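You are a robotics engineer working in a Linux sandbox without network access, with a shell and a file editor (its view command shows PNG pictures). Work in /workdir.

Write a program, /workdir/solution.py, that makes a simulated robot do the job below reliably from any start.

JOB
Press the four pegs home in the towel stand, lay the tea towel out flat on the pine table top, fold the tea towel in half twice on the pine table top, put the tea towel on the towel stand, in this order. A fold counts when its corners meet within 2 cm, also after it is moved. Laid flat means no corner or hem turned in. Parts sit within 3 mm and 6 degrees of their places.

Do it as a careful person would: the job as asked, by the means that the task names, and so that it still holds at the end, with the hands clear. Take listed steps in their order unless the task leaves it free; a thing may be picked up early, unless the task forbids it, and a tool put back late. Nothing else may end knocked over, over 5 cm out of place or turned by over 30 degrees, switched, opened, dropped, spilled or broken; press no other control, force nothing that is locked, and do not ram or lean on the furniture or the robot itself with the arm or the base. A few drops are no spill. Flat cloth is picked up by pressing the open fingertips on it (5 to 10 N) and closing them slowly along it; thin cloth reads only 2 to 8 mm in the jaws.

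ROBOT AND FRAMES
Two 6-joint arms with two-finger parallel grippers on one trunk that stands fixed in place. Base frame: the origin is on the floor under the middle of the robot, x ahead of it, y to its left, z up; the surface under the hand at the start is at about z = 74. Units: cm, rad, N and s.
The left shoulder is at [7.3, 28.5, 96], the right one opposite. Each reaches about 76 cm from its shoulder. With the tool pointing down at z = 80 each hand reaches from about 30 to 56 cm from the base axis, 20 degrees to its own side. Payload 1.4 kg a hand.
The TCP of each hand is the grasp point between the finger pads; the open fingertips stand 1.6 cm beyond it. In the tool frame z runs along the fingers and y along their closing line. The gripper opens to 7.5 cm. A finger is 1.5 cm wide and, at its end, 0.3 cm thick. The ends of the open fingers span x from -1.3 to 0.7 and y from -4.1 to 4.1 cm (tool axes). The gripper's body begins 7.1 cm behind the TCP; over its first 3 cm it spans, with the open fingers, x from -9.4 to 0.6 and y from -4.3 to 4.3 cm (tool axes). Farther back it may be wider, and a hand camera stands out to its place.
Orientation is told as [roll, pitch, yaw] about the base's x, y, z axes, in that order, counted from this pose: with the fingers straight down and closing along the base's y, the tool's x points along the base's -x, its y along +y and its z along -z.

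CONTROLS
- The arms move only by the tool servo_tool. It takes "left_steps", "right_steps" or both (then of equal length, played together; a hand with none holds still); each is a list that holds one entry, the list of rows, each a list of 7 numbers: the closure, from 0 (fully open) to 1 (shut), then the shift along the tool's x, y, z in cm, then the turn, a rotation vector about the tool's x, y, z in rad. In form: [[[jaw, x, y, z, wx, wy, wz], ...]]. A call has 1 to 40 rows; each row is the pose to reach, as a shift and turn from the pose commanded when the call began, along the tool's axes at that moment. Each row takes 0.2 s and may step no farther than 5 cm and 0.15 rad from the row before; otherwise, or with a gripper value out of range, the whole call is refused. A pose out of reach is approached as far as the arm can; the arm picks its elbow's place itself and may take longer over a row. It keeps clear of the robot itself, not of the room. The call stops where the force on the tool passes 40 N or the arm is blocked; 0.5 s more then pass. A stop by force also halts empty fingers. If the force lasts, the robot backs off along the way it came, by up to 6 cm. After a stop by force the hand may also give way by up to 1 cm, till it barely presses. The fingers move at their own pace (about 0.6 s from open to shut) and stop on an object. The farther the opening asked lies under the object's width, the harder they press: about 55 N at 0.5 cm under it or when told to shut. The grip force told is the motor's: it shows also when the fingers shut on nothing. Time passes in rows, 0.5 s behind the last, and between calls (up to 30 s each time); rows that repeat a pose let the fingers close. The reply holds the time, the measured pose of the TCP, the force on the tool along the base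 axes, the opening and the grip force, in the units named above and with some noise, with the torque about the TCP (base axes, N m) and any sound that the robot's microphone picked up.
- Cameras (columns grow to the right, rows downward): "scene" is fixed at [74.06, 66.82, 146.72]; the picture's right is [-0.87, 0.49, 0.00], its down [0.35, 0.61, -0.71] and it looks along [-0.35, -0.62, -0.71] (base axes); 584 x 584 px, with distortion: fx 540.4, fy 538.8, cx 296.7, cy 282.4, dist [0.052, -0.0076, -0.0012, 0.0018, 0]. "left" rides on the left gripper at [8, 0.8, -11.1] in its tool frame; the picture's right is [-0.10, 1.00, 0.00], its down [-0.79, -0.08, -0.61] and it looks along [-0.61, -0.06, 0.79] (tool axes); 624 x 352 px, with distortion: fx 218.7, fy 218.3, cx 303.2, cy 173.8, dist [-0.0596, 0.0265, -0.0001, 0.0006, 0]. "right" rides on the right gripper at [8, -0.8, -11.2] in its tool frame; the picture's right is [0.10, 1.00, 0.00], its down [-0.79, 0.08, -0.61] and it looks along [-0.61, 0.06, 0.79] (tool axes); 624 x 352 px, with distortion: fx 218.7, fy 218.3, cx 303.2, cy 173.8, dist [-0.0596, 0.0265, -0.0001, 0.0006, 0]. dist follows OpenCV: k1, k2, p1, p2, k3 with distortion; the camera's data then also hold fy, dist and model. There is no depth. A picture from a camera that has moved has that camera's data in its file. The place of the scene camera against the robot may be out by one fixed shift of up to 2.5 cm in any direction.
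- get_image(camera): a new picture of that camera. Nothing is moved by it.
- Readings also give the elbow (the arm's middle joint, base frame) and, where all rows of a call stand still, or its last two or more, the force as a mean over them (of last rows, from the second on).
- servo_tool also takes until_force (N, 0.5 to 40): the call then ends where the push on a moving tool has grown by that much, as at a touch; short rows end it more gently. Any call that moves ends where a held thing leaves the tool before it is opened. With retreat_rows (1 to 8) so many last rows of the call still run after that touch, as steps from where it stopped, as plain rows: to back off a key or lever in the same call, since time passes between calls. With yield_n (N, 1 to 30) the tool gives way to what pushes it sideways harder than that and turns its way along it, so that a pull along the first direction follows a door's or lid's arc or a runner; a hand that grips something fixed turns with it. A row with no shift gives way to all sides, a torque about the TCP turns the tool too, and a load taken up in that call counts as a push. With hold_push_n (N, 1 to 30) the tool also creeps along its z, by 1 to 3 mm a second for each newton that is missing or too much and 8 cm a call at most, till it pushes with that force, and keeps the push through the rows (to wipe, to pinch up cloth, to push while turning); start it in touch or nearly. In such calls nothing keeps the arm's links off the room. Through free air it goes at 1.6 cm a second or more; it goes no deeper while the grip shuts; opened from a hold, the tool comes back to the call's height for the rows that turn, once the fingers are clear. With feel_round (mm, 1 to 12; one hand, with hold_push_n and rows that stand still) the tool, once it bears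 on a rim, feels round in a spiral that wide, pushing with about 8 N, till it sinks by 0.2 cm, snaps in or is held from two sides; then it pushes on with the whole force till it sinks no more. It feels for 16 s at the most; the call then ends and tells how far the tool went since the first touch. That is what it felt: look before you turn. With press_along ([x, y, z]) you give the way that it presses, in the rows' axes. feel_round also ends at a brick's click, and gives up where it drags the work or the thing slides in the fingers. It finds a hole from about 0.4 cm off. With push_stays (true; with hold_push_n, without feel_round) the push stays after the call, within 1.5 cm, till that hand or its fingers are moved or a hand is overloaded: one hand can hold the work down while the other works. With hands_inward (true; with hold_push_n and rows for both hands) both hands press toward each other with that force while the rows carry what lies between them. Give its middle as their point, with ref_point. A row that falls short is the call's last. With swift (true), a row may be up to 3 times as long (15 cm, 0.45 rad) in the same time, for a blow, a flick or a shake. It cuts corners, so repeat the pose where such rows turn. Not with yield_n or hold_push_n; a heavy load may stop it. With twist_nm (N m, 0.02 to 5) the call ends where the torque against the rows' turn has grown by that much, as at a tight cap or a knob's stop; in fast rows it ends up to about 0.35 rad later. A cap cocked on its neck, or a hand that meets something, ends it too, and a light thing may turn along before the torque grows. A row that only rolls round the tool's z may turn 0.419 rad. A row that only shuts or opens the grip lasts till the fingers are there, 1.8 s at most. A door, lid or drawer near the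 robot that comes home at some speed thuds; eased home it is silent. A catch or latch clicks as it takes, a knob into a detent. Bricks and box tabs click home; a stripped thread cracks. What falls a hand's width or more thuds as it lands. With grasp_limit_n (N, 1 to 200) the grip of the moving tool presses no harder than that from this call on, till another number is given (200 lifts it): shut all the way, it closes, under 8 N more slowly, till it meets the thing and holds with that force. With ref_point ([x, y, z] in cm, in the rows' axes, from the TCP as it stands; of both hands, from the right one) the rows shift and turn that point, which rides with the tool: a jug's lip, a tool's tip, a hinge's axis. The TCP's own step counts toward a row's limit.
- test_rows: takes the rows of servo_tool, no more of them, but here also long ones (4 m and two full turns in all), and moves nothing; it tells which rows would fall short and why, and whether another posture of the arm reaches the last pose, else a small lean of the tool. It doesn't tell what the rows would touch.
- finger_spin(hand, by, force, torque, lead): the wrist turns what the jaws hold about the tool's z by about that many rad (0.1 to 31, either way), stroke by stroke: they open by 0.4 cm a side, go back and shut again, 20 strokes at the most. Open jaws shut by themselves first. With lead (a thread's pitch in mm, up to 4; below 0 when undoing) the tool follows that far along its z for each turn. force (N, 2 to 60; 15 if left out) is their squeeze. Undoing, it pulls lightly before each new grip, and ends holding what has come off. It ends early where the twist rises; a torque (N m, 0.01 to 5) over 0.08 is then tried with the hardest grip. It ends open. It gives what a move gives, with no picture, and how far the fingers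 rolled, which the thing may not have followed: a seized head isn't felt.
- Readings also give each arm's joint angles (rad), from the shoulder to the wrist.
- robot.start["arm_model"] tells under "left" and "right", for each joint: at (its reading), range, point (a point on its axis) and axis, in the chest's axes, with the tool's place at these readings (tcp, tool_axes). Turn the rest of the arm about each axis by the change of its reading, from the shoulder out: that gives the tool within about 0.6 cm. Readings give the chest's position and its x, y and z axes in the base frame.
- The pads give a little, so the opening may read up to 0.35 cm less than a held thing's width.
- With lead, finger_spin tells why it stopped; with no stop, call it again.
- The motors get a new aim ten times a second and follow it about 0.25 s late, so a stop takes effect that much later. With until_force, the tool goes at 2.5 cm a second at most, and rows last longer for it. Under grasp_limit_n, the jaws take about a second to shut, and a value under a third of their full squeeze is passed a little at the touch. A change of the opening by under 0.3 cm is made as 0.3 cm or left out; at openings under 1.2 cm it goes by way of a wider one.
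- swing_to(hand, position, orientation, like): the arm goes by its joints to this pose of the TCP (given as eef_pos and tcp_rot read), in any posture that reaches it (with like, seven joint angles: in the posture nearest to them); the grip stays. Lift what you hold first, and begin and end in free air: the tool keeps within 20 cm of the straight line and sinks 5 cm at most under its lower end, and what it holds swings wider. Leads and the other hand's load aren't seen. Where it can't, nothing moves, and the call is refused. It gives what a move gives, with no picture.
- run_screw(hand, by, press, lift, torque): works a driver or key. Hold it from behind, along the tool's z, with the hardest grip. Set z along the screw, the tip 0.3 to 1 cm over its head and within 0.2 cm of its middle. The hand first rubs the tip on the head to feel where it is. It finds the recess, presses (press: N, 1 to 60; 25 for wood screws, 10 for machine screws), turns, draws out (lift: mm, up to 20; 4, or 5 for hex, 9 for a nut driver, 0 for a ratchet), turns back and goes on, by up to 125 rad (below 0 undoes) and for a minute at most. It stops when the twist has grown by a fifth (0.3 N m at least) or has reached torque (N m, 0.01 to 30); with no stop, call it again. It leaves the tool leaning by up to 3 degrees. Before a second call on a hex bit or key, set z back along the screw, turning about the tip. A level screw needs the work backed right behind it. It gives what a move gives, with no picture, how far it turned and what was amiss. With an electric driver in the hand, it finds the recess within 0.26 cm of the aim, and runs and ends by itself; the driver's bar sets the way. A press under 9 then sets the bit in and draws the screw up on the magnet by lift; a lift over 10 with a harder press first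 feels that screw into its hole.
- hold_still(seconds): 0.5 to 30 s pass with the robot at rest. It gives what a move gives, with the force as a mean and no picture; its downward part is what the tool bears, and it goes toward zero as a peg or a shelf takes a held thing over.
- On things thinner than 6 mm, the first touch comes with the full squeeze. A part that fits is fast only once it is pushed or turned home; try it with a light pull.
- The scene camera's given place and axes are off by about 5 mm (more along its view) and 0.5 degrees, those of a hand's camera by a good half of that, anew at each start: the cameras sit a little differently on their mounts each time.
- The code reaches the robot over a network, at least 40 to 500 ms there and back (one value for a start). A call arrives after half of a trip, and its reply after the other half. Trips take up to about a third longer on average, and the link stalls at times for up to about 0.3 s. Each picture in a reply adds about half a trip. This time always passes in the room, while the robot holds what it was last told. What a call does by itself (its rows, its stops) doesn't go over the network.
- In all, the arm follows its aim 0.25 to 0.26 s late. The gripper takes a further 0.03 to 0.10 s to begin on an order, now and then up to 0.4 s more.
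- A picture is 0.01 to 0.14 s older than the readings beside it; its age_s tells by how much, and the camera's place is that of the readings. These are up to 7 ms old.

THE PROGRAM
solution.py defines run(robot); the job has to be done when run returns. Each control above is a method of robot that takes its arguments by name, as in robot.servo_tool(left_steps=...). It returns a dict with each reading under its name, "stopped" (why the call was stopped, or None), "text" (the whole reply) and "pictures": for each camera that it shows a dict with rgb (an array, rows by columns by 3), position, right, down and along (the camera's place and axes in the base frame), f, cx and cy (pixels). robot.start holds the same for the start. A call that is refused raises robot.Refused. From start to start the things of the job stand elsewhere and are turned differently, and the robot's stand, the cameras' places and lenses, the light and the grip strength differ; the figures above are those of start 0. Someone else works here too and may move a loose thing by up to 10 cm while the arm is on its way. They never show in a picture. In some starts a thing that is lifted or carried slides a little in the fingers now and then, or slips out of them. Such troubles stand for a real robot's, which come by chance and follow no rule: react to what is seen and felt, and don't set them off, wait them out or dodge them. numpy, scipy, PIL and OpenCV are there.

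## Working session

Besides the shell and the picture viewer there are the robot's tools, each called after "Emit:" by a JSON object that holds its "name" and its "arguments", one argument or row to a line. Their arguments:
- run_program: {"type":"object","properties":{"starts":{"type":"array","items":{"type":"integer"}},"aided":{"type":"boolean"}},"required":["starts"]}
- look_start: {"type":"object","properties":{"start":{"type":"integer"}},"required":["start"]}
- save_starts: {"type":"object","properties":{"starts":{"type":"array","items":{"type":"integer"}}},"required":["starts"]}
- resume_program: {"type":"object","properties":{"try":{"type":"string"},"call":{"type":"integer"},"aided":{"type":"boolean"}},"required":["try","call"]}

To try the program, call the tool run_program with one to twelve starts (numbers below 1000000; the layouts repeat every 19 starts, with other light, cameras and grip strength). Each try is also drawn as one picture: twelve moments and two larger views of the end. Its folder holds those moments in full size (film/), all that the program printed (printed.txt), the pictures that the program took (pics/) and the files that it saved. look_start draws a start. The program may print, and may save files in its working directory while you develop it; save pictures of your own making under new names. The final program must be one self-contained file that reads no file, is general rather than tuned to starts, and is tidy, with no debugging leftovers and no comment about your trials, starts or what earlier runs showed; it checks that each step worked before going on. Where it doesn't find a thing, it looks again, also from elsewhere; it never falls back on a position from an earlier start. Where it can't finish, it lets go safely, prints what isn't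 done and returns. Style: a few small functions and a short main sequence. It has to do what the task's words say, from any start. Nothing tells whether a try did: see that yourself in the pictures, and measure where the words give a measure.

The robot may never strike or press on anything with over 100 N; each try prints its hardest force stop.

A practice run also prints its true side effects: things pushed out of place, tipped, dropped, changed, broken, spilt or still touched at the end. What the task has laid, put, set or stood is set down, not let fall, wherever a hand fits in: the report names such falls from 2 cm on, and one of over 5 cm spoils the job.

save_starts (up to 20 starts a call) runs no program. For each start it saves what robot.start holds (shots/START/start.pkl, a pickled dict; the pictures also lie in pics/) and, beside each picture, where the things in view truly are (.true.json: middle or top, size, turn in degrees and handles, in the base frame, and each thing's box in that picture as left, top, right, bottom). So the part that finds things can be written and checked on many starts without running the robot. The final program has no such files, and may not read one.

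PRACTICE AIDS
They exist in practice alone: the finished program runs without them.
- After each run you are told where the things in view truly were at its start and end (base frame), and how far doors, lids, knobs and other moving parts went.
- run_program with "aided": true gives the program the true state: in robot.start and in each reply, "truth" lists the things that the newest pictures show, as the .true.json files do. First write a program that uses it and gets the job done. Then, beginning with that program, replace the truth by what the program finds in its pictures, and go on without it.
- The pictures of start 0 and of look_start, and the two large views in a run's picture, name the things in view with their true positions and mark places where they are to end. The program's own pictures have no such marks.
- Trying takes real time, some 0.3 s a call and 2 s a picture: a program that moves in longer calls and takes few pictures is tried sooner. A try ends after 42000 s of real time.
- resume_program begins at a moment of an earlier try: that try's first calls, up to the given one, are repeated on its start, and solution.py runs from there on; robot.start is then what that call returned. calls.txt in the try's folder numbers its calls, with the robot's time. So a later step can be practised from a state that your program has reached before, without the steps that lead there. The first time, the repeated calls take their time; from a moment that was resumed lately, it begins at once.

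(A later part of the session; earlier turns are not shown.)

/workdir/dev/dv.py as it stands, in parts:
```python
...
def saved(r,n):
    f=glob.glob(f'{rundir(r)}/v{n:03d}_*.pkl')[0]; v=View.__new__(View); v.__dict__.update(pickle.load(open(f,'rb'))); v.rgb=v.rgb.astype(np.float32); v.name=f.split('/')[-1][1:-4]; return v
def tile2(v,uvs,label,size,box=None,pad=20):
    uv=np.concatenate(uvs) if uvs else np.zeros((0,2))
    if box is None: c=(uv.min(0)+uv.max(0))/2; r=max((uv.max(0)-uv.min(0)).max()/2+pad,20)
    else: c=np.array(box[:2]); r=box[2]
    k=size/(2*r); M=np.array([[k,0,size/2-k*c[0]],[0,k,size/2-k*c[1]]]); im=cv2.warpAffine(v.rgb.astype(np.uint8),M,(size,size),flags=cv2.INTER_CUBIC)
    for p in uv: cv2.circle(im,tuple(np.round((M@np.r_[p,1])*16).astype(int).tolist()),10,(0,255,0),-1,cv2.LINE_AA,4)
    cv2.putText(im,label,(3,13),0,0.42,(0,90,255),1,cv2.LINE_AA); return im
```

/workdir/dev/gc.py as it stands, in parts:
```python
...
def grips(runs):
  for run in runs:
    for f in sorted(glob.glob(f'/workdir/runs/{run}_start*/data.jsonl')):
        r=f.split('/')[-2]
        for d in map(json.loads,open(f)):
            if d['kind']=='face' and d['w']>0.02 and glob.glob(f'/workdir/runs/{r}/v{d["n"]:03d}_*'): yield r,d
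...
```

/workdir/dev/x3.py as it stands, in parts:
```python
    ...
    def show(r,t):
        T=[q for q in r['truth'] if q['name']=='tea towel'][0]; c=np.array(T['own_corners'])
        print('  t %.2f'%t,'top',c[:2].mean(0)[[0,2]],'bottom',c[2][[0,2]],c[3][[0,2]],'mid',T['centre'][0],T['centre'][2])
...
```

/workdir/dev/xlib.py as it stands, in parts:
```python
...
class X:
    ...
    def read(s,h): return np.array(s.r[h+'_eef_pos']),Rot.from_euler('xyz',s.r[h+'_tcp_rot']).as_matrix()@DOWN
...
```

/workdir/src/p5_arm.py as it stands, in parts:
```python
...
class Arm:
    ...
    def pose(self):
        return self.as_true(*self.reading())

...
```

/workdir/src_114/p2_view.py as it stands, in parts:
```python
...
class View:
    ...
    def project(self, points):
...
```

```bash
cd /workdir; cat src/p8_towel.py
```

```text
# ---------------------------------------------------------------- taking and leaving cloth

def holds_cloth(arm):
    return 0.02 < arm.width() < 0.9


def check_held(*arms):
    if not all(map(holds_cloth, arms)):
        raise Trouble("the towel slipped out of the fingers")


def sight_corner(arm, guess, inward, facing):
    """Looks from straight above for the corner near guess. Gives its tip."""
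    for height, ahead, aside in ((8, 4.5, 0), (10, 2, 2), (10, 2, -3), (12, 7, 0)):
        tip = guess + height * UP + ahead * way(facing) + (1 + aside) * way(inward)
        arm.move(arm.placed(tip, lean(facing, -10) @ hand(facing), margins=[1.0]), jaw=0.5)
        found = find_corner(arm.look(), guess, inward, 4 + abs(aside))
        if found is not None:
            return found
    raise Trouble("a corner of the towel is not to be seen")


def pinch_pose(arm, edge, inward, facing, inset, gap=0.8):
    """One fingertip on the table just outside the cloth's edge, the other on the cloth; and the jaw for that."""
    middle = at(edge, TABLE) + (inset - gap) / 2 * way(inward)
    for tilt in sorted(range(-20, 42, 2), key=abs):
        turn = lean(inward, 3) @ lean(facing, tilt) @ hand(facing)
        point = middle - FINGER * turn[:, 2] - np.interp(tilt, [-8, 0, 8], [-0.3, 0.17, 0.65]) * turn[:, 0]
        if arm.reaches(point, turn) and arm.reaches(point + 3 * UP, turn):
            return point, turn, 1 - (inset + gap) / OPENING
    raise Trouble("a corner of the towel is out of reach")


def close_slowly(arm, pose):
    play({arm: [pose] * 6}, {arm: np.linspace(arm.jaw, 1, 6)[1:]})


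def press_down(arm, point, turn, jaw):
    """Presses the fingertips on what lies at this pose. Gives the point aimed at."""
    arm.move(*((point + h * UP, turn) for h in (6, 2.5, 1.5)), jaw=jaw)
    point = point - 0.6 * at(arm.pose()[0] - point, 0)
    arm.move((point + 0.7 * UP, turn), arm.pressing(point - 0.3 * UP, turn, 8), step=1.5)
    return point


def pinch(arm, point, turn, jaw):
    """Presses the open fingertips down, closes them along the cloth and lifts it a little."""
    point = press_down(arm, point, turn, jaw)
    close_slowly(arm, arm.goal())
    arm.move((point + 2 * UP, turn), step=2, jaw=1.0)
    return holds_cloth(arm) and arm.width() > 0.075


def pinch_corner(arm, guess, inward, facing, bite=2.6):
    for inset in bite + np.array([0, 0.2, 0.5, 0.2]):
        corner = sight_corner(arm, guess, inward, facing)
        play = GEAR_PLAY * np.sin(np.radians(facing - heading(corner - arm.root))) ** 2 * way(facing)
        if pinch(arm, *pinch_pose(arm, corner - play, inward, facing, inset)):
            return
    raise Trouble("the towel could not be pinched up")


def settle(tips, axes=(1, 1, 1), steps=4):
    """Pushes the commands on until the fingertips, which the joints' friction holds back, are at their places."""
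    for _ in range(steps):
        misses = {arm: (tip - arm.tip()) * axes for arm, tip in tips.items()}
        poses = {arm: (arm.goal()[0] + miss * min(1, 0.8 / norm(miss)), arm.goal()[1])
                 for arm, miss in misses.items() if norm(miss) > 0.25}
        poses = {arm: pose for arm, pose in poses.items() if arm.spare_reach(*pose) > 0.4}
        if poses:
            together(poses)


def press_on(arm, place, turn, jaw):
    point = tip_at(place, turn)[0]
    arm.move((point + 8 * UP, turn), (point + 1.4 * UP, turn), jaw=jaw, step=2.5)
    settle({arm: place}, (1, 1, 0))
    arm.move(arm.pressing(at(arm.goal()[0], point[2]), turn, 5), step=0.8)
    arm.pressed = point, turn


def draw(vectors, escort=None):
    """Hands that press on the cloth draw all that lies under them along; the escort goes to its pose meanwhile."""
    ends, poses = {}, dict(escort or {})
    for arm, vector in vectors.items():
        point, turn = arm.pressed = arm.pressed[0] + vector, arm.pressed[1]
        ends[arm] = arm.tip() + vector + max(0.7 - 0.2 * norm(vector), 0) * unit(vector)
        poses[arm] = arm.pressing(point + unit(vector), turn, 5)
    together(poses, step=0.8)
    settle(ends, (1, 1, 0))


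def lift_off(arm):
    arm.move((arm.pose()[0] + 6 * UP, arm.pressed[1]), step=2)


def slide(arm, start, vector, facing, jaw):
    press_on(arm, start, arm.placed(start, hand(facing))[1], jaw)
    draw({arm: vector})
    lift_off(arm)


def iron(arm, places, facing, jaw):
    """Presses the cloth flat at these places."""
    for place in places:
        point, turn = arm.placed(place, hand(facing))
        arm.move((press_down(arm, point, turn, jaw) + 5 * UP, turn), step=2)


def iron_corner(arm, corner, inward, facing):
    corner = sight_corner(arm, corner, inward, facing)
    iron(arm, [corner + inset * way(inward) + 0.3 * UP for inset in (4.0, 2.8)], facing, 0.8)


def scoop(arm, lip, overhang, inward, side):
    """Brings the lower finger up under the cloth that juts out at lip and closes, so that no layer is pushed in.

    Gives the place on the cloth up to which the fingertips reach."""
    def lower_finger(out, up, jaw=0.0):
        across = np.cos(np.radians(tilt)) * way(inward) + np.sin(np.radians(tilt)) * UP
        return lip - out * way(inward) + up * UP + (1 - jaw) * OPENING / 2 * across

    for tilt in range(37, 10, -3):
        turn, below = lean(inward, tilt) @ hand(inward + side), np.clip(OPENING * np.sin(np.radians(tilt)) - 1.2, 2, 3.2)
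        start = max(overhang + 1.2 - below * np.tan(np.radians(tilt)), 1.0)
        path = [tip_at(lower_finger(*place), turn) for place in ((4.5, 3), (4.5, 0), (start + 1.6, -below))]
        if arm.can_take(*((point - 0.9 * way(inward) - 0.4 * UP, turn) for point, _ in path)):
            break
    arm.move(*path, jaw=0.0, step=1.5)
    for share in (0, 0.35, 0.7, 1):
        arm.jaw = 0.45 * share
        settle({arm: lower_finger(start + share ** 2 * (0.3 - start), (below + 0.3) * share - below, arm.jaw)}, steps=5)
    reached, (point, turn) = arm.tip() - lower_finger(0, 0, arm.jaw) + lip, arm.goal()
    play({arm: [(point + 0.3 * k * UP, turn) for k in range(1, 7)]}, {arm: np.linspace(arm.jaw, 1, 6)[1:]})
    arm.grip(1.0)
    return at(reached, TABLE)


def jut_out(arm, edge, corner, diagonal, facing, wanted, single):
    """Slides a corner until it juts out over an edge of the table. Gives its tip, its heading and the overhang."""
    point, normal = edge
    inset, height, jaw = (3.8, 0.1, 1.0) if single else (8, 0.5, 0.5)
    for attempt in range(5):
        corner = sight_corner(arm, corner, diagonal, facing)
        diagonal = corner_heading(arm.view, corner, diagonal) if single else diagonal
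        overhang = (point - corner) @ way(normal)
        if -0.3 - 0.1 * attempt < overhang - wanted < 0.45 + 0.1 * attempt or attempt == 4:
            return corner, diagonal, overhang
        miss = (overhang - wanted) * way(normal)
        start = at(corner, TABLE + height) + inset * way(diagonal)
        slide(arm, start + max((point - start) @ way(normal) + 0.7, 0) * way(normal), miss, facing, jaw)
        corner = corner + miss


def grip_at_edge(arm, edge, corner, diagonal, inward, side, layers):
    """Takes so many layers by the faces of a corner, at an edge of the table given by a point and its inward heading.

    Gives the way from the corner to the fingertips and the corner's heading."""
    normal = edge[1]
    for wanted in (2.05, 2.05, 2.4):
        corner, diagonal, overhang = jut_out(arm, edge, corner, diagonal, inward + side, wanted, layers == 1)
        middle = way(np.clip(diagonal, inward - 12, inward + 25))
        clear = 0.5 * abs(np.tan(np.radians(inward - normal)))
        lip = at(corner, TABLE) + overhang / (middle @ way(normal)) * middle - clear * way(inward)
        log('edge grip', arm.side, overhang, diagonal, inward)
        depth = at(scoop(arm, lip, (lip - corner) @ way(inward), inward, side) - corner, 0)
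        left_behind = None if layers == 1 else find_corner(arm.look(), corner + way(diagonal), diagonal, 2.8)
        if not holds_cloth(arm):
            log('RETRY scoop', arm.width())
            arm.shift(-1.2 * UP, jaw=0.45)
            point, turn = arm.goal()
            arm.move((point - 3.5 * way(inward) + UP, turn), (point - 3.5 * way(inward) + 8 * UP, turn), step=1.5)
        elif left_behind is not None:
            log('RETRY left behind', left_behind - corner)
            corner, tip = left_behind, at(left_behind + depth + 0.7 * way(inward), TABLE + 1.8)
            arm.move(tip_at(tip + UP, arm.goal()[1]), step=1.5)
            settle({arm: tip}, steps=5)
            let_go(arm)
            iron_corner(arm, corner, diagonal, inward + side)
        else:
            return depth, diagonal
    raise Trouble("the towel's layers could not all be gripped")


def eased(arm):
    """The commanded pose less the pull on the cloth, by which the hand would spring away on opening."""
    point, turn = arm.goal()
    lag = at(point - arm.pose()[0], 0)
    log('lag', arm.side, lag)
    return point - max(norm(lag) - 0.8, 0) * unit(lag), turn


def let_go(*arms):
    """Opens a little, and each hand in turn backs off along the corner it held, which lays that down."""
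    together({arm: eased(arm) for arm in arms})
    together({arm: arm.goal() for arm in arms}, jaw=0.72)
    for arm in arms:
        point, turn = arm.pose()[0], arm.goal()[1]
        out, upright = unit(at(-turn[:, 1] * np.sign(turn[2, 1]), 0)), hand(heading(-turn[:, 0]))
        tip = point + FINGER * turn[:, 2] + 3 * out
        arm.move(arm.placed(tip + 0.6 * UP, between((tip, turn), (tip, upright), 0.5)[1]),
                 arm.placed(tip + 8 * UP, upright), step=1.5)
        arm.make_way()


def lay_onto(cell, tips, course, path, corner=None):
    """Brings the held corners back against course and down, with the fingertips to their places, and lets go.

    If the corner under the right hand is given, both hands go by a last look at it."""
    def places(ahead, height):
        return {arm: at(tip + shift, TABLE + height) + ahead * way(course) for arm, (tip, _) in tips.items()}

    def poses(ahead, height):
        return {arm: arm.placed(tip, tips[arm][1], margins=[2.3, 1.0]) for arm, tip in places(ahead, height).items()}

    shift = np.zeros(3)
    together(*(poses(*place) for place in path), step=1.5)
    seen = None if corner is None else find_corner(cell.right.look(), corner, course + 45, 3.5)
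    shift = shift if seen is None else seen - corner
    log('close look', seen is not None, shift @ way(course), shift @ way(course + 90))
    together(poses(0.5, 1.7), step=1.5)
    settle(places(0, 1.8), steps=5)
    check_held(*tips)
    let_go(cell.right, cell.left)


# ---------------------------------------------------------------- the towel

SPREAD_AT, SPREAD_COURSE = np.array([46.0, -18.5, TABLE]), 12
FOLD_COURSE = 70
HEM_HALF = TOWEL_WIDTH / 2 - 1.35
GEAR_PLAY = 0.6


def locate_towel(cell, z=TABLE):
    """The towel's corners, anticlockwise from the near left one, and the area it covers."""
    views = [cell.scene()]
    for arm, place, tilt in ((cell.right, [46, -24, 103], 40), (cell.right, [36, -30, 98], 10),
                             (cell.left, [38, 22, 101], 20), (None, None, None)):
        found = find_towel(views, z)
        if found is not None:
            return found
        if arm is not None:
            arm.move(arm.placed(np.array(place), lean(0, tilt) @ hand(0)))
            views.append(matched(arm.look(), views[0], z))
            cell.park(arm)
    raise Trouble("the towel is not to be seen")


def check_folded(cell, z, share, longest):
    """Makes sure that the towel at height z covers no more than this share of its area. Gives its middle."""
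    corners, area = locate_towel(cell, z)
    log('folded', area / 1360, norm(corners - np.roll(corners, -1, 0)))
    if area > share * TOWEL_WIDTH * TOWEL_LENGTH or norm(corners - np.roll(corners, -1, 0)).max() > longest:
        raise Trouble("the towel's layers do not lie on each other")
    return corners.mean(0)


def lies_flat(corners, area, slack):
    sides = norm(corners - np.roll(corners, -1, 0)) - [TOWEL_WIDTH, TOWEL_LENGTH] * 2
    return sides.min() > -slack and area > 0.92 * TOWEL_WIDTH * TOWEL_LENGTH


def shake_out(cell):
    """Swings the towel back and forth by its near corners, throws it out and draws it back down on the table."""
    left, right, course = cell.left, cell.right, SPREAD_COURSE

    def held(ahead, height, forward=None):
        if forward is None:
            forward = min(np.interp(ahead, [-10, 28], [58, 88]), np.interp(height, [20, 33, 41], [55, 80, 90]))
        middle, side = SPREAD_AT + ahead * way(course) + height * UP, 12 + 23 * min(height / 20, 1)
        turns = (lean(course, forward) @ lean(course - 90, tilt) @ hand(course - 90) for tilt in (side, 0))
        return {arm: arm.placed(middle + sign * (HEM_HALF - 0.5) * way(course + 90), turn, course, [1.0])
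                for arm, sign, turn in zip((left, right), (1, -1), turns)}

    def low(ahead, height, tilt):
        middle = SPREAD_AT + ahead * way(course) + height * UP
        return {arm: arm.placed(middle + sign * HEM_HALF * way(course + 90),
                                lean(course - sign * 45, tilt) @ hand(course - 90 - sign * 45))
                for arm, sign in ((left, 1), (right, -1))}

    together(held(3, 20, 20), held(0, 44), held(16.3, 44.7), step=3.5, rest=8)
    check_held(left, right)
    swing = [held(*place) for place in ((4.3, 44.7), (-7.7, 44.7), (4.6, 40), (17, 38.8), (29.3, 41.3), (28.9, 35.6),
                                        (26.6, 27.1), (20.6, 18.4), (18.6, 15.4))]
    play({arm: [station[arm] for station in swing] for arm in (left, right)}, swift=True)
    together(held(14, 15.4, 45), low(7, 12, 29), low(2.5, 6, 19), low(0, 1.5, 15), step=3)
    together({arm: arm.goal() for arm in (left, right)}, jaw=0.6)
    together({arm: (arm.goal()[0] + 8 * UP, arm.goal()[1]) for arm in (left, right)}, step=2)


def take_near_corners(cell):
    """The right hand takes its corner at the table's right edge, then the left hand takes its own at the near edge."""
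    left, right, corners = cell.left, cell.right, locate_towel(cell)[0]
    course = heading(corners[2:].sum(0) - corners[:2].sum(0))
    first, second = sight_corner(right, corners[0], course - 45, 45), sight_corner(right, corners[1], course + 45, -30)
    goal = at([48, cell.side_edge[0][1] + 0.5], TABLE)
    beside, inset = goal + [-3, 28.5, 0], 3.7 * way(course - 61) + 0.1 * UP
    farthest = max(first, beside, key=lambda place: norm(place - left.root))
    press_on(left, first + inset, left.placed(farthest + inset, hand(-55), margins=[3.0])[1], 1.0)
    press_on(right, second + 3.2 * way(course + 45) + 0.1 * UP, right.placed(goal + 3 * way(0), hand(-30))[1], 1.0)
    draw({left: beside - first, right: goal - second})
    lift_off(right)
    grips = {right: grip_at_edge(right, cell.side_edge, goal, course + 45, 60, -90, 1)}
    right.shift(3 * UP, step=2)
    for goal, other in ((cell.spot + [12, 6, 0], [22, -22, 8]), (cell.spot + [1, 6, 0], [20, -13, 9])):
        draw({left: goal - beside}, {right: right.placed(cell.spot + other, right.goal()[1])})
        beside = goal
    lift_off(left)
    grips[left] = grip_at_edge(left, (cell.spot, 0), goal, -35, 0, -90, 1)
    left.shift(3 * UP + 3 * way(0), step=2)
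    return grips


def lay_flat(cell):
    """Shakes the towel out by two corners until it lies flat."""
    for slack in (2.0, 2.6, 3.0, 3.0):
        try:
            take_near_corners(cell)
            shake_out(cell)
            cell.park(cell.left, cell.right)
            if lies_flat(*locate_towel(cell), slack):
                return
        except Trouble as trouble:
            log('RETRY flat', trouble)
            stand_back(cell)
    raise Trouble("the towel does not come to lie flat")


def survey(cell, find, facing, places):
    """What find makes of the right hand's picture, at the first of these places that shows it."""
    for place in places:
        cell.right.move(cell.right.placed(np.array(place), lean(facing, -12) @ hand(facing)))
        found = find(cell.right.look())
        if found is not None:
            return found
    raise Trouble("the table's edges and the tray are not to be seen")


def find_room(cell):
    """Finds the table's right edge, and the spot on its near edge with room between the tray and the stand."""
    above_tray = [41, -30, 97], [45, -25, 97], [38, -34, 97], [43, -27, 103]
    tray = survey(cell, find_tray, 90, above_tray)
    edge = survey(cell, lambda view: find_edge(view, [31, -17], 0, 8), 90, above_tray)[0]
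    cell.side_edge = survey(cell, lambda view: find_edge(view, [48, -45], 90, 8), -30,
                            ([51, -45, 86], [49, -42, 92], [53, -47, 90])), 90
    cell.park(cell.right)
    across = way(FOLD_COURSE)
    least = (tray @ across).max() + 4
    most = (square(cell.locate_stand(), BOARD_HALF, TABLE) @ across).min() - TOWEL_LENGTH / 2 - 3.5
    chosen = min(max(least, np.array([edge, -7.5, 0]) @ across), most)
    cell.spot = np.array([edge, (chosen - edge * across[0]) / across[1], TABLE])
    log('room', cell.spot, cell.side_edge[0])


def hem_held(cell, middle, course, ahead, height, forward, askew=0):
    """The poses in which the hands hold the near hem across course, so far ahead of middle and so high."""
    middle, half = middle + ahead * way(course) + height * UP, (HEM_HALF - 1.4) * way(course + 90)
    outward = np.interp(course, [SPREAD_COURSE, FOLD_COURSE], [SPREAD_COURSE, -40])
    return {cell.left: cell.left.placed(middle + half, lean(outward, 0.8 * forward) @ hand(course - 90 - askew)),
            cell.right: cell.right.placed(middle - half - np.interp(height, [15, 36], [0, 1.5]) * UP,
                                          lean(course, forward) @ hand(course - 90))}


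def lift_towel(cell):
    grips = take_near_corners(cell)
    together(hem_held(cell, SPREAD_AT, FOLD_COURSE - 35, -4, 20, 20),
             hem_held(cell, SPREAD_AT, FOLD_COURSE - 30, -2, 42, 45), step=2.5)
    return grips


def trail_lower_half(cell):
    """Trails the hanging towel's lower half on the table from the chosen spot on. Gives its two corners."""
    aim, course = cell.spot, FOLD_COURSE
    for _ in range(6):
        held = partial(hem_held, cell, aim + TOWEL_WIDTH / 2 * way(course - 90), course)
        together(held(3, 41, 40), held(-5, 43, 40), step=2.5, rest=3)
        together(held(-5, 41.4, 40), held(5, 37.7, 40), held(12.5, 31.5, 40), held(19, 24.6, 40), held(23.5, 18.2, 35),
                 held(13.7, 11.5, -3, 14), step=2)
        check_held(cell.left, cell.right)
        near = find_corner(cell.left.look(), cell.spot + way(0), FOLD_COURSE - 45, 7)
        if near is None:
            continue
        far, miss = find_corner(cell.right.look(), near + TOWEL_WIDTH * way(FOLD_COURSE - 90), 115, 7), cell.spot - near
        if far is not None:
            veer = FOLD_COURSE - 90 - heading(far - near)
            if -1.7 < miss[0] < 1.3 and abs(miss[1]) < 1.8 and abs(veer) < 4 and norm(far - near) > TOWEL_WIDTH - 1.5:
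                return near, far
            course += 0.7 * veer
        aim = aim + 0.8 * miss
    raise Trouble("the towel's lower half does not come to lie straight")


def begin_first_fold(cell):
    """Lifts the flat towel and trails half of it down again; lays it flat anew if it gets away."""
    for tries_left in (2, 1, 0):
        try:
            return lift_towel(cell), *trail_lower_half(cell)
        except Trouble as trouble:
            log('RETRY fold', trouble)
            if not tries_left:
                raise
            stand_back(cell)
            lay_flat(cell)


def fold_once(cell):
    """Lays the towel's near corners on its far ones and presses the crease."""
    left, right = cell.left, cell.right
    grips, near, far = begin_first_fold(cell)
    course, tips = heading(far - near) + 90, {}
    for arm, corner, diagonal in ((right, far + 0.7 * way(course - 90) - 0.35 * way(course), course + 45),
                                  (left, near + 2.8 * way(course), course - 45)):
        depth, was = grips[arm]
        tips[arm] = (corner + rot(np.radians(diagonal - was) * UP) @ depth + 0.3 * way(diagonal),
                     lean(diagonal, 31) @ hand(diagonal - 92))
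    lay_onto(cell, tips, course, ((7, 7), (3.4, 3.8), (1.4, 2)))
    crease = near + (TOWEL_LENGTH / 2 - 1.7) * way(course) + 0.2 * UP
    iron(left, [crease + d * way(course - 90) for d in (15, 9, 3.2)], course - 180, 0.6)
    left.make_way()
    check_folded(cell, TABLE + 0.3, 0.58, TOWEL_WIDTH + 4)
    cell.open_corner = near, course - 45


def fold_again(cell):
    """Hangs the once folded towel over the table's edge, draws it up again and lays its ends together there."""
    left, right, spot, (corner, diagonal) = cell.left, cell.right, cell.spot, cell.open_corner
    depth, _ = grip_at_edge(right, (spot, 0), corner, diagonal, 0, 90, 2)
    turn = right.goal()[1]
    end = at(right.tip() - depth, TABLE + 0.6) + (TOWEL_LENGTH / 2 - 0.6) * way(diagonal + 45)
    right.move(tip_at(at(right.tip(), TABLE + 2.2), lean(90, 14) @ turn))
    pinch_corner(left, end, diagonal - 80, diagonal + 10)
    span, course = (left.tip() - right.tip()) @ way(diagonal + 45) + 0.9, FOLD_COURSE - 84
    aim, pull = spot + way(course + 90), 29.5

    def held(ahead, height, skew=0):
        tip = aim + ahead * way(course) + height * UP
        return {right: right.placed(tip, lean(course + 90, 25) @ hand(course + 100), margins=[1.5]),
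                left: left.placed(tip + span * way(course + 90) - skew * way(course),
                                  lean(course - 90, 30) @ hand(course + 75))}

    log('span', span)
    for _ in range(5):
        together(held(3, 12), held(1, 24), held(-7.5, 34), step=2.5, rest=3)
        together(held(-7.5, 25), held(0.5, 24), held(9.5, 20, 0.5), held(17.5, 13, 0.8), held(pull - 4, 7, 0.8),
                 held(pull, 5, 0.8), held(pull - 5, 10), held(pull - 11, 13.5), held(pull - 17, 12.5), step=2)
        check_held(left, right)
        corner = find_corner(right.look(), spot, course + 45, 11)
        end = find_corner(left.look(), spot + 0.8 * UP + (TOWEL_LENGTH / 2 - 1) * way(course + 90), course - 45, 11)
        if corner is not None:
            miss = spot + [1, 0.5, 0] - corner
            if end is not None and miss[0] < 1.7 and abs(miss[1]) < 3:
                break
            aim, pull = aim + 0.8 * miss[1] * way(course + 90), pull + max(miss[0], 0)
    else:
        raise Trouble("the towel's lower half does not come to lie on the table")
    course = heading(end - corner) - 90
    tip = corner + depth + 0.9 * way(0) - 0.5 * way(course + 90)
    lay_onto(cell, {left: (tip + (span - 0.9) * way(course + 90), lean(course - 35, 25) @ hand(course + 55)),
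                    right: (tip, turn)}, course, ((4.3, 10.5), (2, 7.3), (0.9, 4)), corner)
    iron_corner(left, corner, course + 45, course - 45)
    left.make_way()
    check_folded(cell, TABLE + 0.6, 0.32, TOWEL_LENGTH / 2 + 5)
    cell.open_corner = corner, course + 45


def put_on_stand(cell):
    """The left hand takes all four corners, hangs the towel over the stand and lays it down towards itself."""
    def held(middle, course, ahead, height, forward):
        return arm.placed(at(middle, BOARD + height) + ahead * way(course), lean(course, forward) @ hand(course - 90))

    arm, (corner, diagonal), stand = cell.left, cell.open_corner, cell.locate_stand()
    grip_at_edge(arm, (cell.spot, 0), corner, diagonal, min(diagonal, 15), -90, 4)
    arm.move(*(held(arm.tip(), min(diagonal, 15), *place) for place in ((2, 3, 35), (6, 10, 20), (12, 30, 20))), step=2.5)
    seen = find_stand(cell.scene())
    log('stand again', stand, seen)
    stand = stand if seen is None or norm((seen - stand)[:2]) > 12 else seen
    course = np.clip(stand[2], *heading(at(stand, 0) - 8 * way(0) - arm.root) + np.array([-8, 45]))
    middle = at(stand, BOARD) - 1.3 * way(course + 90)
    arm.move(held(middle, course, 14, 33, 30), held(middle, course, 15, 27, 30), step=2.5, rest=4)
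    check_held(arm)
    arm.move(*(held(middle, course, *place) for place in (
        (14, 24, 30), (9, 21, 25), (3, 15, 20), (-3, 8, 25), (-6.5, 3.5, 35), (-8, 1.2, 40))), step=2)
    let_go(arm)
    iron_corner(arm, middle - 11 * way(course), course, course - 90)
    arm.make_way()
    if norm((check_folded(cell, BOARD + 0.6, 0.34, TOWEL_LENGTH / 2 + 5) - stand)[:2]) > 6.5:
        raise Trouble("the towel does not lie in the middle of the stand")
```

```bash
cd /workdir; cat dev/gc.py; cat dev/eg.py; cat dev/su.py; cat dev/spy.py; cat dev/dv.py; cat dev/ed.py
```

```text
# grip check statistics
exec(open('/workdir/dev/dv.py').read())
def grips(runs):
  for run in runs:
    for f in sorted(glob.glob(f'/workdir/runs/{run}_start*/data.jsonl')):
        r=f.split('/')[-2]
        for d in map(json.loads,open(f)):
            if d['kind']=='face' and d['w']>0.02 and glob.glob(f'/workdir/runs/{r}/v{d["n"]:03d}_*'): yield r,d
def patch(v,P=0.08):
    p,R=v.pose; tip=p+FINGER*R[:,2]; s=-np.sign(R[2,1])   # lower finger's side
    y,z=np.meshgrid(np.arange(-2,5,P),np.arange(6,-2,-P))
    return tip+s*y[...,None]*R[:,1]+z[...,None]*R[:,2],y,z
if __name__=='__main__':
    G=[(r,d) for r,d in grips(sys.argv[2:]) if len(d['at'])==int(sys.argv[1])]
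    key=lambda d:max(q[2] for q in d['jaws'])
    G.sort(key=lambda x:-key(x[1])); T=[]
    for r,d in G[:16]+G[16::max(1,(len(G)-16)//16)][:16]:
        v=saved(r,d['n']); g,y,z=patch(v,0.06); im=np.nan_to_num(sample(v.rgb,v.project(g))).astype(np.uint8).copy()
        cv2.putText(im,'%s %s %.1f'%(r[9:],d['side'][0],key(d)),(2,11),0,0.4,(0,255,255),1); T.append(im)
    show(T,8); print(len(G))
exec(open('/workdir/dev/dv.py').read())
import re
R={}
for run in sys.argv[1:]:
  for f in sorted(glob.glob(f'/workdir/runs/{run}_start*/data.jsonl')):
    D=[json.loads(l) for l in open(f)]; r=f.split('/')[-2]; m=re.search(r'room (\[.*?\]) (\[.*?\])',open(f.replace('data.jsonl','log.txt')).read())
    if not m: continue
    spot,side=map(np.array,map(eval,m.groups())); flat=False
    for i,d in enumerate(D):
        flat|=d['kind']=='flat'
        if d['kind']=='face' and len(d['at']):
            cor=[e for e in D[:i] if e['kind']=='corner'][-1]; v=saved(r,cor['n']); c=at(cor['found'],74); k=len(d['at'])
            nrm,pt,te=(90,side,np.array([0,-45,74])) if d['side']=='right' and k==1 else (0,spot,np.array([29.5,0,74]))
            T=np.array([t for t in v.truth if t['name']=='tea towel'][0]['own_corners']); T=T[norm(T-c)<4]
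            if not len(T): continue
            true=((te-T)@way(nrm)).max(); old=(pt-c)@way(nrm); g=c+old*way(nrm)
            e=find_edge(v,g,nrm,1.2); new=np.nan if e is None else (e-c)@way(nrm)
            R.setdefault((d['side'],k,flat),[]).append([true,old-true,new-true,LAST['m']])
for k in sorted(R):
    X=np.array(R[k]); print(k,len(X),'none',np.isnan(X[:,2]).sum(),'mean',np.nanmean(X,0),'sd',np.nanstd(X,0))
# su.py RUN: one line per start
import sys,glob,json,numpy as np
def g(v): return '['+' '.join(map(g,v))+']' if isinstance(v,list) else '%.1f'%v
for d in sorted(glob.glob('/workdir/runs/'+sys.argv[1]+'*'),key=lambda x:int(x.split('start')[-1])):
    L=[json.loads(l) for l in open(d+'/data.jsonl')]; o=[]
    for j in L:
        k=j['kind']
        if k=='flat': o.append(('F' if j['ok'] else 'notF')+'%.1f/%.1f'%(j['sides'][0],min(j['sides'][1],j['sides'][3])))
        if k=='iron1': o.append('AD'+g(j['AD'])+' BC'+g(j['BC']))
        if k=='face': o.append('w%.2f z'%j['w']+g([q[2] for q in j['jaws']]))
        if k=='fold2': o.append('f2 %.1f '%j['worst']+g(j['miss']))
        if k=='iron2': o.append('i%.1f'%j['w1'])
        if k=='end': o.append('END %.1f '%j['worst']+g(j['centre'][:2]))
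    print(d.split('start')[-1],' '.join(o))


# ---- cloth diagnostics
import json
OUT = open('data.jsonl', 'w')
def rec(kind, **k):
    print(json.dumps(dict(kind=kind, n=DBG['n'], c=DBG['calls']) | {a: (np.round(b, 2).tolist() if isinstance(b, (np.ndarray, float, list)) else b) for a, b in k.items()}), file=OUT, flush=True)
def towel():
    T = truth('tea towel'); return T[0] if T else None
def rel(c, o, t): return (np.array(c) - o) @ np.array([way(t), way(t + 90), UP]).T
def spread(c): return norm(c[:, None] - c).max()
def peek():
    DBG['cell'].scene(); T = towel()
    if T is None: DBG['cell'].left.look(); T = towel()
    return T
def wrap(name, after):
    f = globals()[name]
    def g(*a, **k):
        r = f(*a, **k)
        try: after(r, *a, **k)
        except Exception: log('spy failed', name, traceback.format_exc().splitlines()[-1])
        return r
    globals()[name] = g
_init = Cell.__init__
def _keep(self, robot): _init(self, robot); DBG['cell'] = self
Cell.__init__ = _keep
def _corner(r, view, guess, inward, spread=4):
    T = towel(); c = np.array(T['own_corners']); near = [i for i in range(4) if norm(c[i] - guess) < 8]; P = c[near] if near else np.array(T['corners'])[[norm(np.array(T['corners']) - guess).argmin()]]
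    rec('corner', which=''.join('ABCD'[i] for i in near) or 'K', inward=round(float(inward)), found=None if r is None else r[:2], true=rel(P, at(guess if r is None else r, 74), inward))
wrap('find_corner', _corner)
def _held(kind, arms):
    T = peek(); c = np.array(T['own_corners'])
    for a in arms:
        a.look(); q = (c - a.tip()) @ a.pose()[1]; rec(kind, side=a.side, w=a.width(), jaws=q[norm(q) < 7], **DBG['before'])
wrap('pinch', lambda r, arm, *a: _held('pinch', [arm]))
_scoop = scoop
def scoop(arm, lip, overhang, inward, side):
    c = np.array((towel() or peek())['own_corners']); q = rel(c, lip, inward)
    try:
        r = _scoop(arm, lip, overhang, inward, side)
    finally:
        DBG['before'] = dict(at=q[norm(q) < 6], lean=round(float(np.degrees(np.arccos(-arm.goal()[1][2, 2]))))); _held('face', [arm])
    rec('reach', r=rel(r, lip, inward)[:2]); return r
_pat = iron_corner
def iron_corner(arm, corner, inward, facing):
    c0 = np.array(peek()['own_corners']); _pat(arm, corner, inward, facing); arm.look(); T = towel() or peek(); c = np.array(T['own_corners'])
    if T['lies_open'] > 0.8: rec('iron0', z0=float(c0[0, 2] - 74), z=c[:, 2] - 74)
    elif norm(c[0] - c[1]) > 15: rec('iron1', AD=rel(c[0], c[3], inward + 45), BC=rel(c[1], c[2], inward + 45), top=T['top_z'] - 74, rimz=np.array(T['corners'])[:, 2] - 74)
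    else: rec('iron2', at=rel(c, c[2], inward), w0=float(spread(c0)), w1=float(spread(c)), top=T['top_z'] - 74)
def _laid(r, cell, tips, course, *a):
    T = peek(); c = np.array(T['own_corners'])
    if norm(c[0] - c[1]) > 15: rec('fold1', AD=rel(c[0], c[3], course), BC=rel(c[1], c[2], course), D=c[3] - [0, 0, 74], course=float(course))
    else: rec('fold2', miss=rel(c, c[1:3].mean(0), course), worst=float(spread(c)), S=c[1:3].mean(0) - [0, 0, 74], course=float(course), rim=np.array(T['corners'])[:, :2])
wrap('lay_onto', _laid)
def _flat(r, corners, area, slack):
    T = peek(); c = np.array(T['own_corners']); rec('flat', ok=bool(r), seen=norm(corners - np.roll(corners, -1, 0)), area=area / 1360, open=T['lies_open'], top=T['top_z'] - 74, sides=norm(c - np.roll(c, -1, 0)), z=c[:, 2] - 74)
wrap('lies_flat', _flat)
wrap('find_tray', lambda r, view: rec('tray', off=None if r is None else r.mean(0) - truth('peg tray')[0]['centre']))
def _end(r, cell, *a):
    T = peek(); c = np.array(T['own_corners']); rec('end', miss=rel(c, c.mean(0), cell.stand[2]), worst=float(spread(c)), centre=np.array(T['centre']) - at(cell.stand, BOARD), open=T['lies_open'])
wrap('put_on_stand', _end)
_close = close_slowly
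def close_slowly(arm, pose):
    arm.look(); T = towel() or peek(); c = np.array(T['own_corners']); R = arm.pose()[1]; q = rel(c, arm.tip(), heading(-R[:, 0]))
    DBG['before'] = dict(at=q[norm(q) < 5], roll=round(float(np.degrees(np.arcsin(R[2, 1]))), 1), tilt=round(float(np.degrees(np.arcsin(R[2, 0])))), open=arm.width())
    _close(arm, pose)
_let = let_go
def let_go(*arms):
    for a in arms:
        a.look(); T = towel() or peek(); c = np.array(T['own_corners']); R = a.pose()[1]; t = heading(R[:, 2]); near = [i for i in range(4) if norm(c[i] - a.tip()) < 6]
        rec('release', side=a.side, which=''.join('ABCD'[i] for i in near), jaws=((c - a.tip()) @ R)[near], at=rel(c[near], at(a.tip(), 74), t), h=float(a.tip()[2] - 74), miss=rel(a.tip(), DBG.get('tips', {}).get(a, a.tip()), t), t=round(float(t)), lean=round(float(np.degrees(np.arccos(-R[2, 2])))))
    _let(*arms); c2 = np.array(peek()['own_corners']); rec('flop', moved=c2 - c)
_draw = draw
def draw(vectors, *a):
    c0 = np.array(peek()['own_corners']); _draw(vectors, *a); c = np.array(peek()['own_corners']); t = truth('peg tray')
    rec('slide', asked=[v[:2].tolist() for v in vectors.values()], went=c - c0, tray=t and t[0]['centre'][:2])
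_settle = settle
def settle(tips, *a, **k): DBG['tips'] = tips; _settle(tips, *a, **k)
def _ironed(r, *a):
    T = peek(); c = np.array(T['own_corners']); t = DBG['cell'].open_corner[1] + 45; rec('iron1', AD=rel(c[0], c[3], t), BC=rel(c[1], c[2], t), top=T['top_z'] - 74)
wrap('fold_once', _ironed)
import sys,glob,pickle,time
for f in sorted(glob.glob('/workdir/src/p*.py')): exec(compile(open(f).read(),f,'exec'))
np.set_printoptions(precision=2,suppress=True,linewidth=200)
def tile(view,outs,label='',size=200,pad=25):
    uv=np.concatenate([view.project(o) for o in outs]); c=(uv.min(0)+uv.max(0))/2; r=max((uv.max(0)-uv.min(0)).max()/2+pad,20); k=size/(2*r)
    M=np.array([[k,0,size/2-k*c[0]],[0,k,size/2-k*c[1]]]); im=cv2.warpAffine(view.rgb.astype(np.uint8),M,(size,size),flags=cv2.INTER_CUBIC)
    for p in uv: cv2.circle(im,tuple(np.round((M@np.r_[p,1])*16).astype(int).tolist()),12,(0,255,0),-1,cv2.LINE_AA,4)
    cv2.putText(im,label,(3,13),0,0.42,(0,90,255),1,cv2.LINE_AA); return im
def show(T,n=6,name='a'):
    T=list(T)
    while len(T)%n: T.append(T[0]*0)
    cv2.imwrite(f'/workdir/view/{name}.png',np.vstack([np.hstack(T[i:i+n]) for i in range(0,len(T),n)])[...,::-1])
import json
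def shot(s):
    d=pickle.load(open(f'/workdir/shots/{s}/start.pkl','rb')); t=json.load(open(f'/workdir/shots/{s}/pics/000_scene.true.json'))['things']; return d,t
LAST={}
def note(v,o,m,x): LAST.update(v=v,o=o,m=m,x=x)
def rundir(r): return sorted(glob.glob('/workdir/runs/'+r+'*'))[-1] if '_' not in r else '/workdir/runs/'+r
def saved(r,n):
    f=glob.glob(f'{rundir(r)}/v{n:03d}_*.pkl')[0]; v=View.__new__(View); v.__dict__.update(pickle.load(open(f,'rb'))); v.rgb=v.rgb.astype(np.float32); v.name=f.split('/')[-1][1:-4]; return v
def tile2(v,uvs,label,size,box=None,pad=20):
    uv=np.concatenate(uvs) if uvs else np.zeros((0,2))
    if box is None: c=(uv.min(0)+uv.max(0))/2; r=max((uv.max(0)-uv.min(0)).max()/2+pad,20)
    else: c=np.array(box[:2]); r=box[2]
    k=size/(2*r); M=np.array([[k,0,size/2-k*c[0]],[0,k,size/2-k*c[1]]]); im=cv2.warpAffine(v.rgb.astype(np.uint8),M,(size,size),flags=cv2.INTER_CUBIC)
    for p in uv: cv2.circle(im,tuple(np.round((M@np.r_[p,1])*16).astype(int).tolist()),10,(0,255,0),-1,cv2.LINE_AA,4)
    cv2.putText(im,label,(3,13),0,0.42,(0,90,255),1,cv2.LINE_AA); return im
def sub(p,*pairs):
    s=open(p).read()
    for a,b in pairs:
        assert s.count(a)==1,(p,a,s.count(a)); s=s.replace(a,b)
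    open(p,'w').write(s)
def swap(p,first,next_,new):
    s=open(p).read(); a=s.index(first); b=s.index(next_,a+1) if next_ else len(s); open(p,'w').write(s[:a]+new+s[b:])
```

```bash
cd /workdir; python3 dev/su.py 119; cat dev/debug.py
```

```text
144 w0.16 z[-2.4] w0.16 z[-1.1] F33.3/39.2 w0.16 z[-1.4] w0.16 z[-1.8] AD[1.2 0.3 0.0] BC[1.2 0.7 0.7] w0.25 z[-2.4 -1.9] f2 1.6 [[0.1 0.4 0.6] [0.4 0.7 0.0] [-0.4 -0.7 0.0] [-0.2 0.4 0.4]] i1.6 w0.39 z[-2.2 -0.7 -2.6 -2.1] i1.6 END 1.6 [1.5 -0.1]
145 w0.18 z[-2.0] w0.18 z[-0.7] F33.5/39.4 w0.18 z[-1.4] w0.18 z[-1.0] AD[0.0 -0.3 0.2] BC[1.0 -0.0 0.4] w0.26 z[-2.0 -1.6] f2 1.0 [[0.3 -0.4 0.3] [0.1 0.0 -0.1] [-0.1 -0.0 0.1] [-0.0 0.5 0.3]] i1.0 w0.39 z[-2.3 -1.3 -1.7 -1.7] i1.2 END 1.2 [0.7 0.6]
146 w0.14 z[-1.4] w0.17 z[-1.6] F33.5/39.1 w0.17 z[-1.7] w0.17 z[-1.7] AD[0.1 -0.8 0.2] BC[0.7 0.2 0.3] w0.24 z[-1.8 -2.2] f2 0.8 [[0.5 0.2 0.3] [-0.1 0.1 -0.1] [0.1 -0.1 0.1] [-0.2 0.7 0.2]] i0.9 w0.42 z[-2.6 -1.9 -2.5 -2.7] i1.0 END 1.0 [0.1 -1.2]
147 w0.14 z[-1.6] w0.16 z[-0.2] F33.7/39.2 w0.16 z[-1.0] w0.18 z[-1.1] AD[1.4 0.1 0.2] BC[1.5 1.0 0.4] w0.25 z[-2.2 -2.1] f2 2.9 [[0.3 -0.4 0.5] [0.5 1.4 0.1] [-0.5 -1.4 -0.1] [0.1 -1.4 0.3]] i2.8 w0.32 z[-1.3 1.6 -1.7 -1.7] i2.2 w0.36 z[-1.7 -0.5 -2.2 -2.3] i2.1 END 2.1 [1.0 0.4]
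148 w0.15 z[-1.8] w0.15 z[-1.2] F33.3/39.5 w0.18 z[-2.1] w0.18 z[-1.8] AD[0.3 -0.3 0.2] BC[0.6 0.1 0.3] w0.24 z[-2.4 -2.2] f2 1.8 [[0.9 -0.6 1.1] [0.2 0.5 -0.1] [-0.2 -0.5 0.1] [0.8 -0.0 0.9]] i1.9 w0.36 z[-2.1 -1.0 -2.1 -1.5] i2.0 END 2.0 [2.0 -0.3]
149 w0.20 z[-2.2] w0.17 z[-1.1] F33.3/39.3 w0.17 z[-1.7] w0.20 z[-1.4] AD[0.5 0.2 0.5] BC[0.5 0.6 0.4] w0.26 z[-2.4 -1.8] f2 1.4 [[-0.1 0.5 0.3] [0.2 -0.1 -0.1] [-0.2 0.1 0.1] [-0.2 1.2 0.2]] i1.4 w0.40 z[-2.3 -1.5 -1.9 -1.7] i1.9 END 1.9 [0.9 0.8]
150 w0.18 z[-1.7] w0.15 z[-1.6] F33.2/39.2 w0.15 z[-0.9] w0.18 z[-1.6] AD[0.8 0.2 0.1] BC[1.2 0.6 1.1] w0.27 z[-2.5 -2.2] f2 1.2 [[-0.5 0.7 0.4] [0.3 -0.1 -0.1] [-0.3 0.1 0.1] [-0.5 0.5 0.2]] i1.3 w0.42 z[-3.3 -1.8 -2.9 -3.1] i1.2 END 1.2 [0.2 -0.9]
151 w0.20 z[-2.3] w0.18 z[-0.8] F33.5/39.6 w0.18 z[-1.6] w0.20 z[-1.0] AD[0.2 -0.2 0.3] BC[0.4 0.4 0.4] w0.24 z[-2.4 -2.0] f2 0.8 [[0.5 -0.2 0.5] [0.2 -0.1 -0.1] [-0.2 0.1 0.1] [0.5 0.3 0.2]] i0.8 w0.42 z[-2.0 -1.4 -1.9 -1.6] i0.9 END 0.9 [0.9 0.7]
152 w0.20 z[-2.3] w0.17 z[-1.7] F33.2/39.5 w0.17 z[-1.6] w0.20 z[-1.6] AD[0.9 -0.6 0.2] BC[1.5 0.3 0.4] w0.24 z[-1.5 -1.9] f2 1.8 [[0.5 0.3 0.5] [0.0 0.9 0.0] [-0.0 -0.9 0.0] [-0.1 -0.1 0.3]] i1.8 w0.37 z[-1.7 -0.7 -2.0 -2.0] i1.7 END 1.7 [1.4 -0.3]
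153 w0.16 z[-1.5] w0.16 z[-0.0]
154 w0.16 z[-1.8] w0.00 z[0.8] w0.18 z[-0.7] F33.5/39.3 w0.18 z[-1.4] w0.17 z[-1.6] AD[1.2 0.5 0.3] BC[0.8 1.3 1.0] w0.25 z[-2.4 -1.8] f2 2.6 [[-1.6 0.9 0.3] [0.9 0.2 0.0] [-0.9 -0.2 0.0] [-0.7 -0.0 0.2]] i2.8 w0.33 z[-2.0 1.9 -1.3 -1.8] AD[1.0 1.0 0.1] BC[11.6 -18.5 0.0] END 22.1 [4.6 -0.2]
155 w0.20 z[-2.2] w0.16 z[-1.1] F33.3/39.6 w0.16 z[-1.6] w0.20 z[-1.7] AD[0.9 0.3 0.1] BC[0.8 0.4 0.3] w0.25 z[-2.3 -1.9] f2 0.8 [[-0.2 0.3 0.4] [0.3 0.2 -0.1] [-0.3 -0.2 0.1] [-0.4 0.1 0.2]] i0.8 w0.40 z[-2.0 -0.7 -1.7 -2.0] i0.9 END 0.9 [2.0 0.1]


# ---- dev wrapper
import pickle, time, traceback
np.set_printoptions(precision=2, suppress=True, linewidth=200)
DBG = dict(n=0, clock=0, truth=None, fits=[], views=[], calls=0)
LOG = open('log.txt', 'w')
def truth(name):
    return [t for t in DBG['truth'] or [] if t['name'] == name and 'centre' in t]
def log(*a):
    print(f"{DBG['clock']:6.1f} c{DBG['calls']} p{DBG['n']}", *[round(float(x), 2) if isinstance(x, (float, np.floating)) else (x.round(2).tolist() if isinstance(x, np.ndarray) else x) for x in a], file=LOG, flush=True)
def note(view, outline, merit, x):
    DBG['fits'].append((DBG['n'], view.project(outline), float(merit), np.array(x)))
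class Spy:
    def __init__(s, robot): s.r = robot; s.start = robot.start; s.Refused = robot.Refused; DBG['truth'] = robot.start.get('truth')
    def __getattr__(s, name):
        def f(**kw):
            r = getattr(s.r, name)(**kw); DBG['clock'] = r.get('clock', DBG['clock']); DBG['calls'] += 1
            if name == 'get_image': DBG['truth'] = r.get('truth')
            w = [r.get(h + '_gripper_width') for h in ('left', 'right')]; o = DBG.get('w', w); DBG['w'] = [b if a is None else a for a, b in zip(w, o)]
            if any(a is not None and b is not None and 0.05 < b < 0.9 and a < 0.9 and abs(a - b) > 0.025 for a, b in zip(w, o)): log('  width', o, w, r.get('left_finger_force'), r.get('right_finger_force'))
            if r.get('heard') or r.get('stopped'): log('  !!', name, r.get('heard'), r.get('stopped'))
            for k in r:
                if 'out of reach' in k: log('  !!', k, r[k])
            return r
        return f
def _spy_view(f):
    def g(self, *a, **k):
        v = f(self, *a, **k); DBG['n'] += 1
        d = dict(v.__dict__); d['rgb'] = v.rgb.astype(np.uint8); d['truth'] = DBG['truth']; d['clock'] = DBG['clock']
        if isinstance(self, Arm): d['pose'] = self.pose(); d['width'] = self.width(); d['q'] = self.state[self.side + '_joint angles']; d['read'] = self.reading()
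        pickle.dump(d, open(f"v{DBG['n']:03d}_{getattr(self, 'side', 'scene')}.pkl", 'wb'))
        return v
    return g
Arm.look = _spy_view(Arm.look); Cell.scene = _spy_view(Cell.scene)
_run = run
def run(robot):
    t = time.time()
    try:
        (experiment if 'experiment' in globals() else _run)(Spy(robot))
    except Exception:
        log(traceback.format_exc()); print(traceback.format_exc().splitlines()[-1][:150])
    pickle.dump(DBG['fits'], open('fits.pk', 'wb')); print('real s', int(time.time() - t))
def pegs_near(arm):
    P = truth('pine peg')
    if not P: return ''
    p, R = arm.pose(); t = min(P, key=lambda t: norm(t['centre'] - p)); c = np.array(t['centre']); S = truth('towel stand'); d = ''
    if S:
        H = square([*S[0]['centre'][:2], S[0]['yaw']], HOLE_HALF, BOARD); d = H[norm(H - c).argmin()] - c; d = d[:2].round(2).tolist() if norm(d[:2]) < 3 else ''
    return f"[true {t['centre']} tilt {t['tilt']} inhand {(R.T @ (c - p)).round(1).tolist()} tohole {d}]"
```

```bash
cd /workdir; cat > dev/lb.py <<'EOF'
exec(open('/workdir/dev/gc.py').read().split("if __name__")[0])
G=[(r,d) for r,d in grips(sys.argv[1:]) if len(d['at'])==4]
key=lambda d:max(q[2] for q in d['jaws'])
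G.sort(key=lambda x:-key(x[1])); T=[]
for r,d in G[:8]:
    v=saved(r,d['n']); c=v.project(v.pose[0]); 
    T.append(tile2(v,[], '%s %.1f'%(r[9:],key(d)),260,box=[c[0],c[1],110]))
show(T,4); print(len(G),[(r,d['n'],key(d)) for r,d in G[:8]])
EOF
python3 dev/lb.py 108 114 119
```

```text
31 [('119_start154', 160, 1.88), ('119_start147', 147, 1.63), ('108_start125', 176, 1.13), ('108_start124', 169, 0.86), ('108_start122', 149, 0.01), ('108_start127', 149, -0.54), ('119_start147', 156, -0.54), ('114_start134', 152, -0.71)]
```

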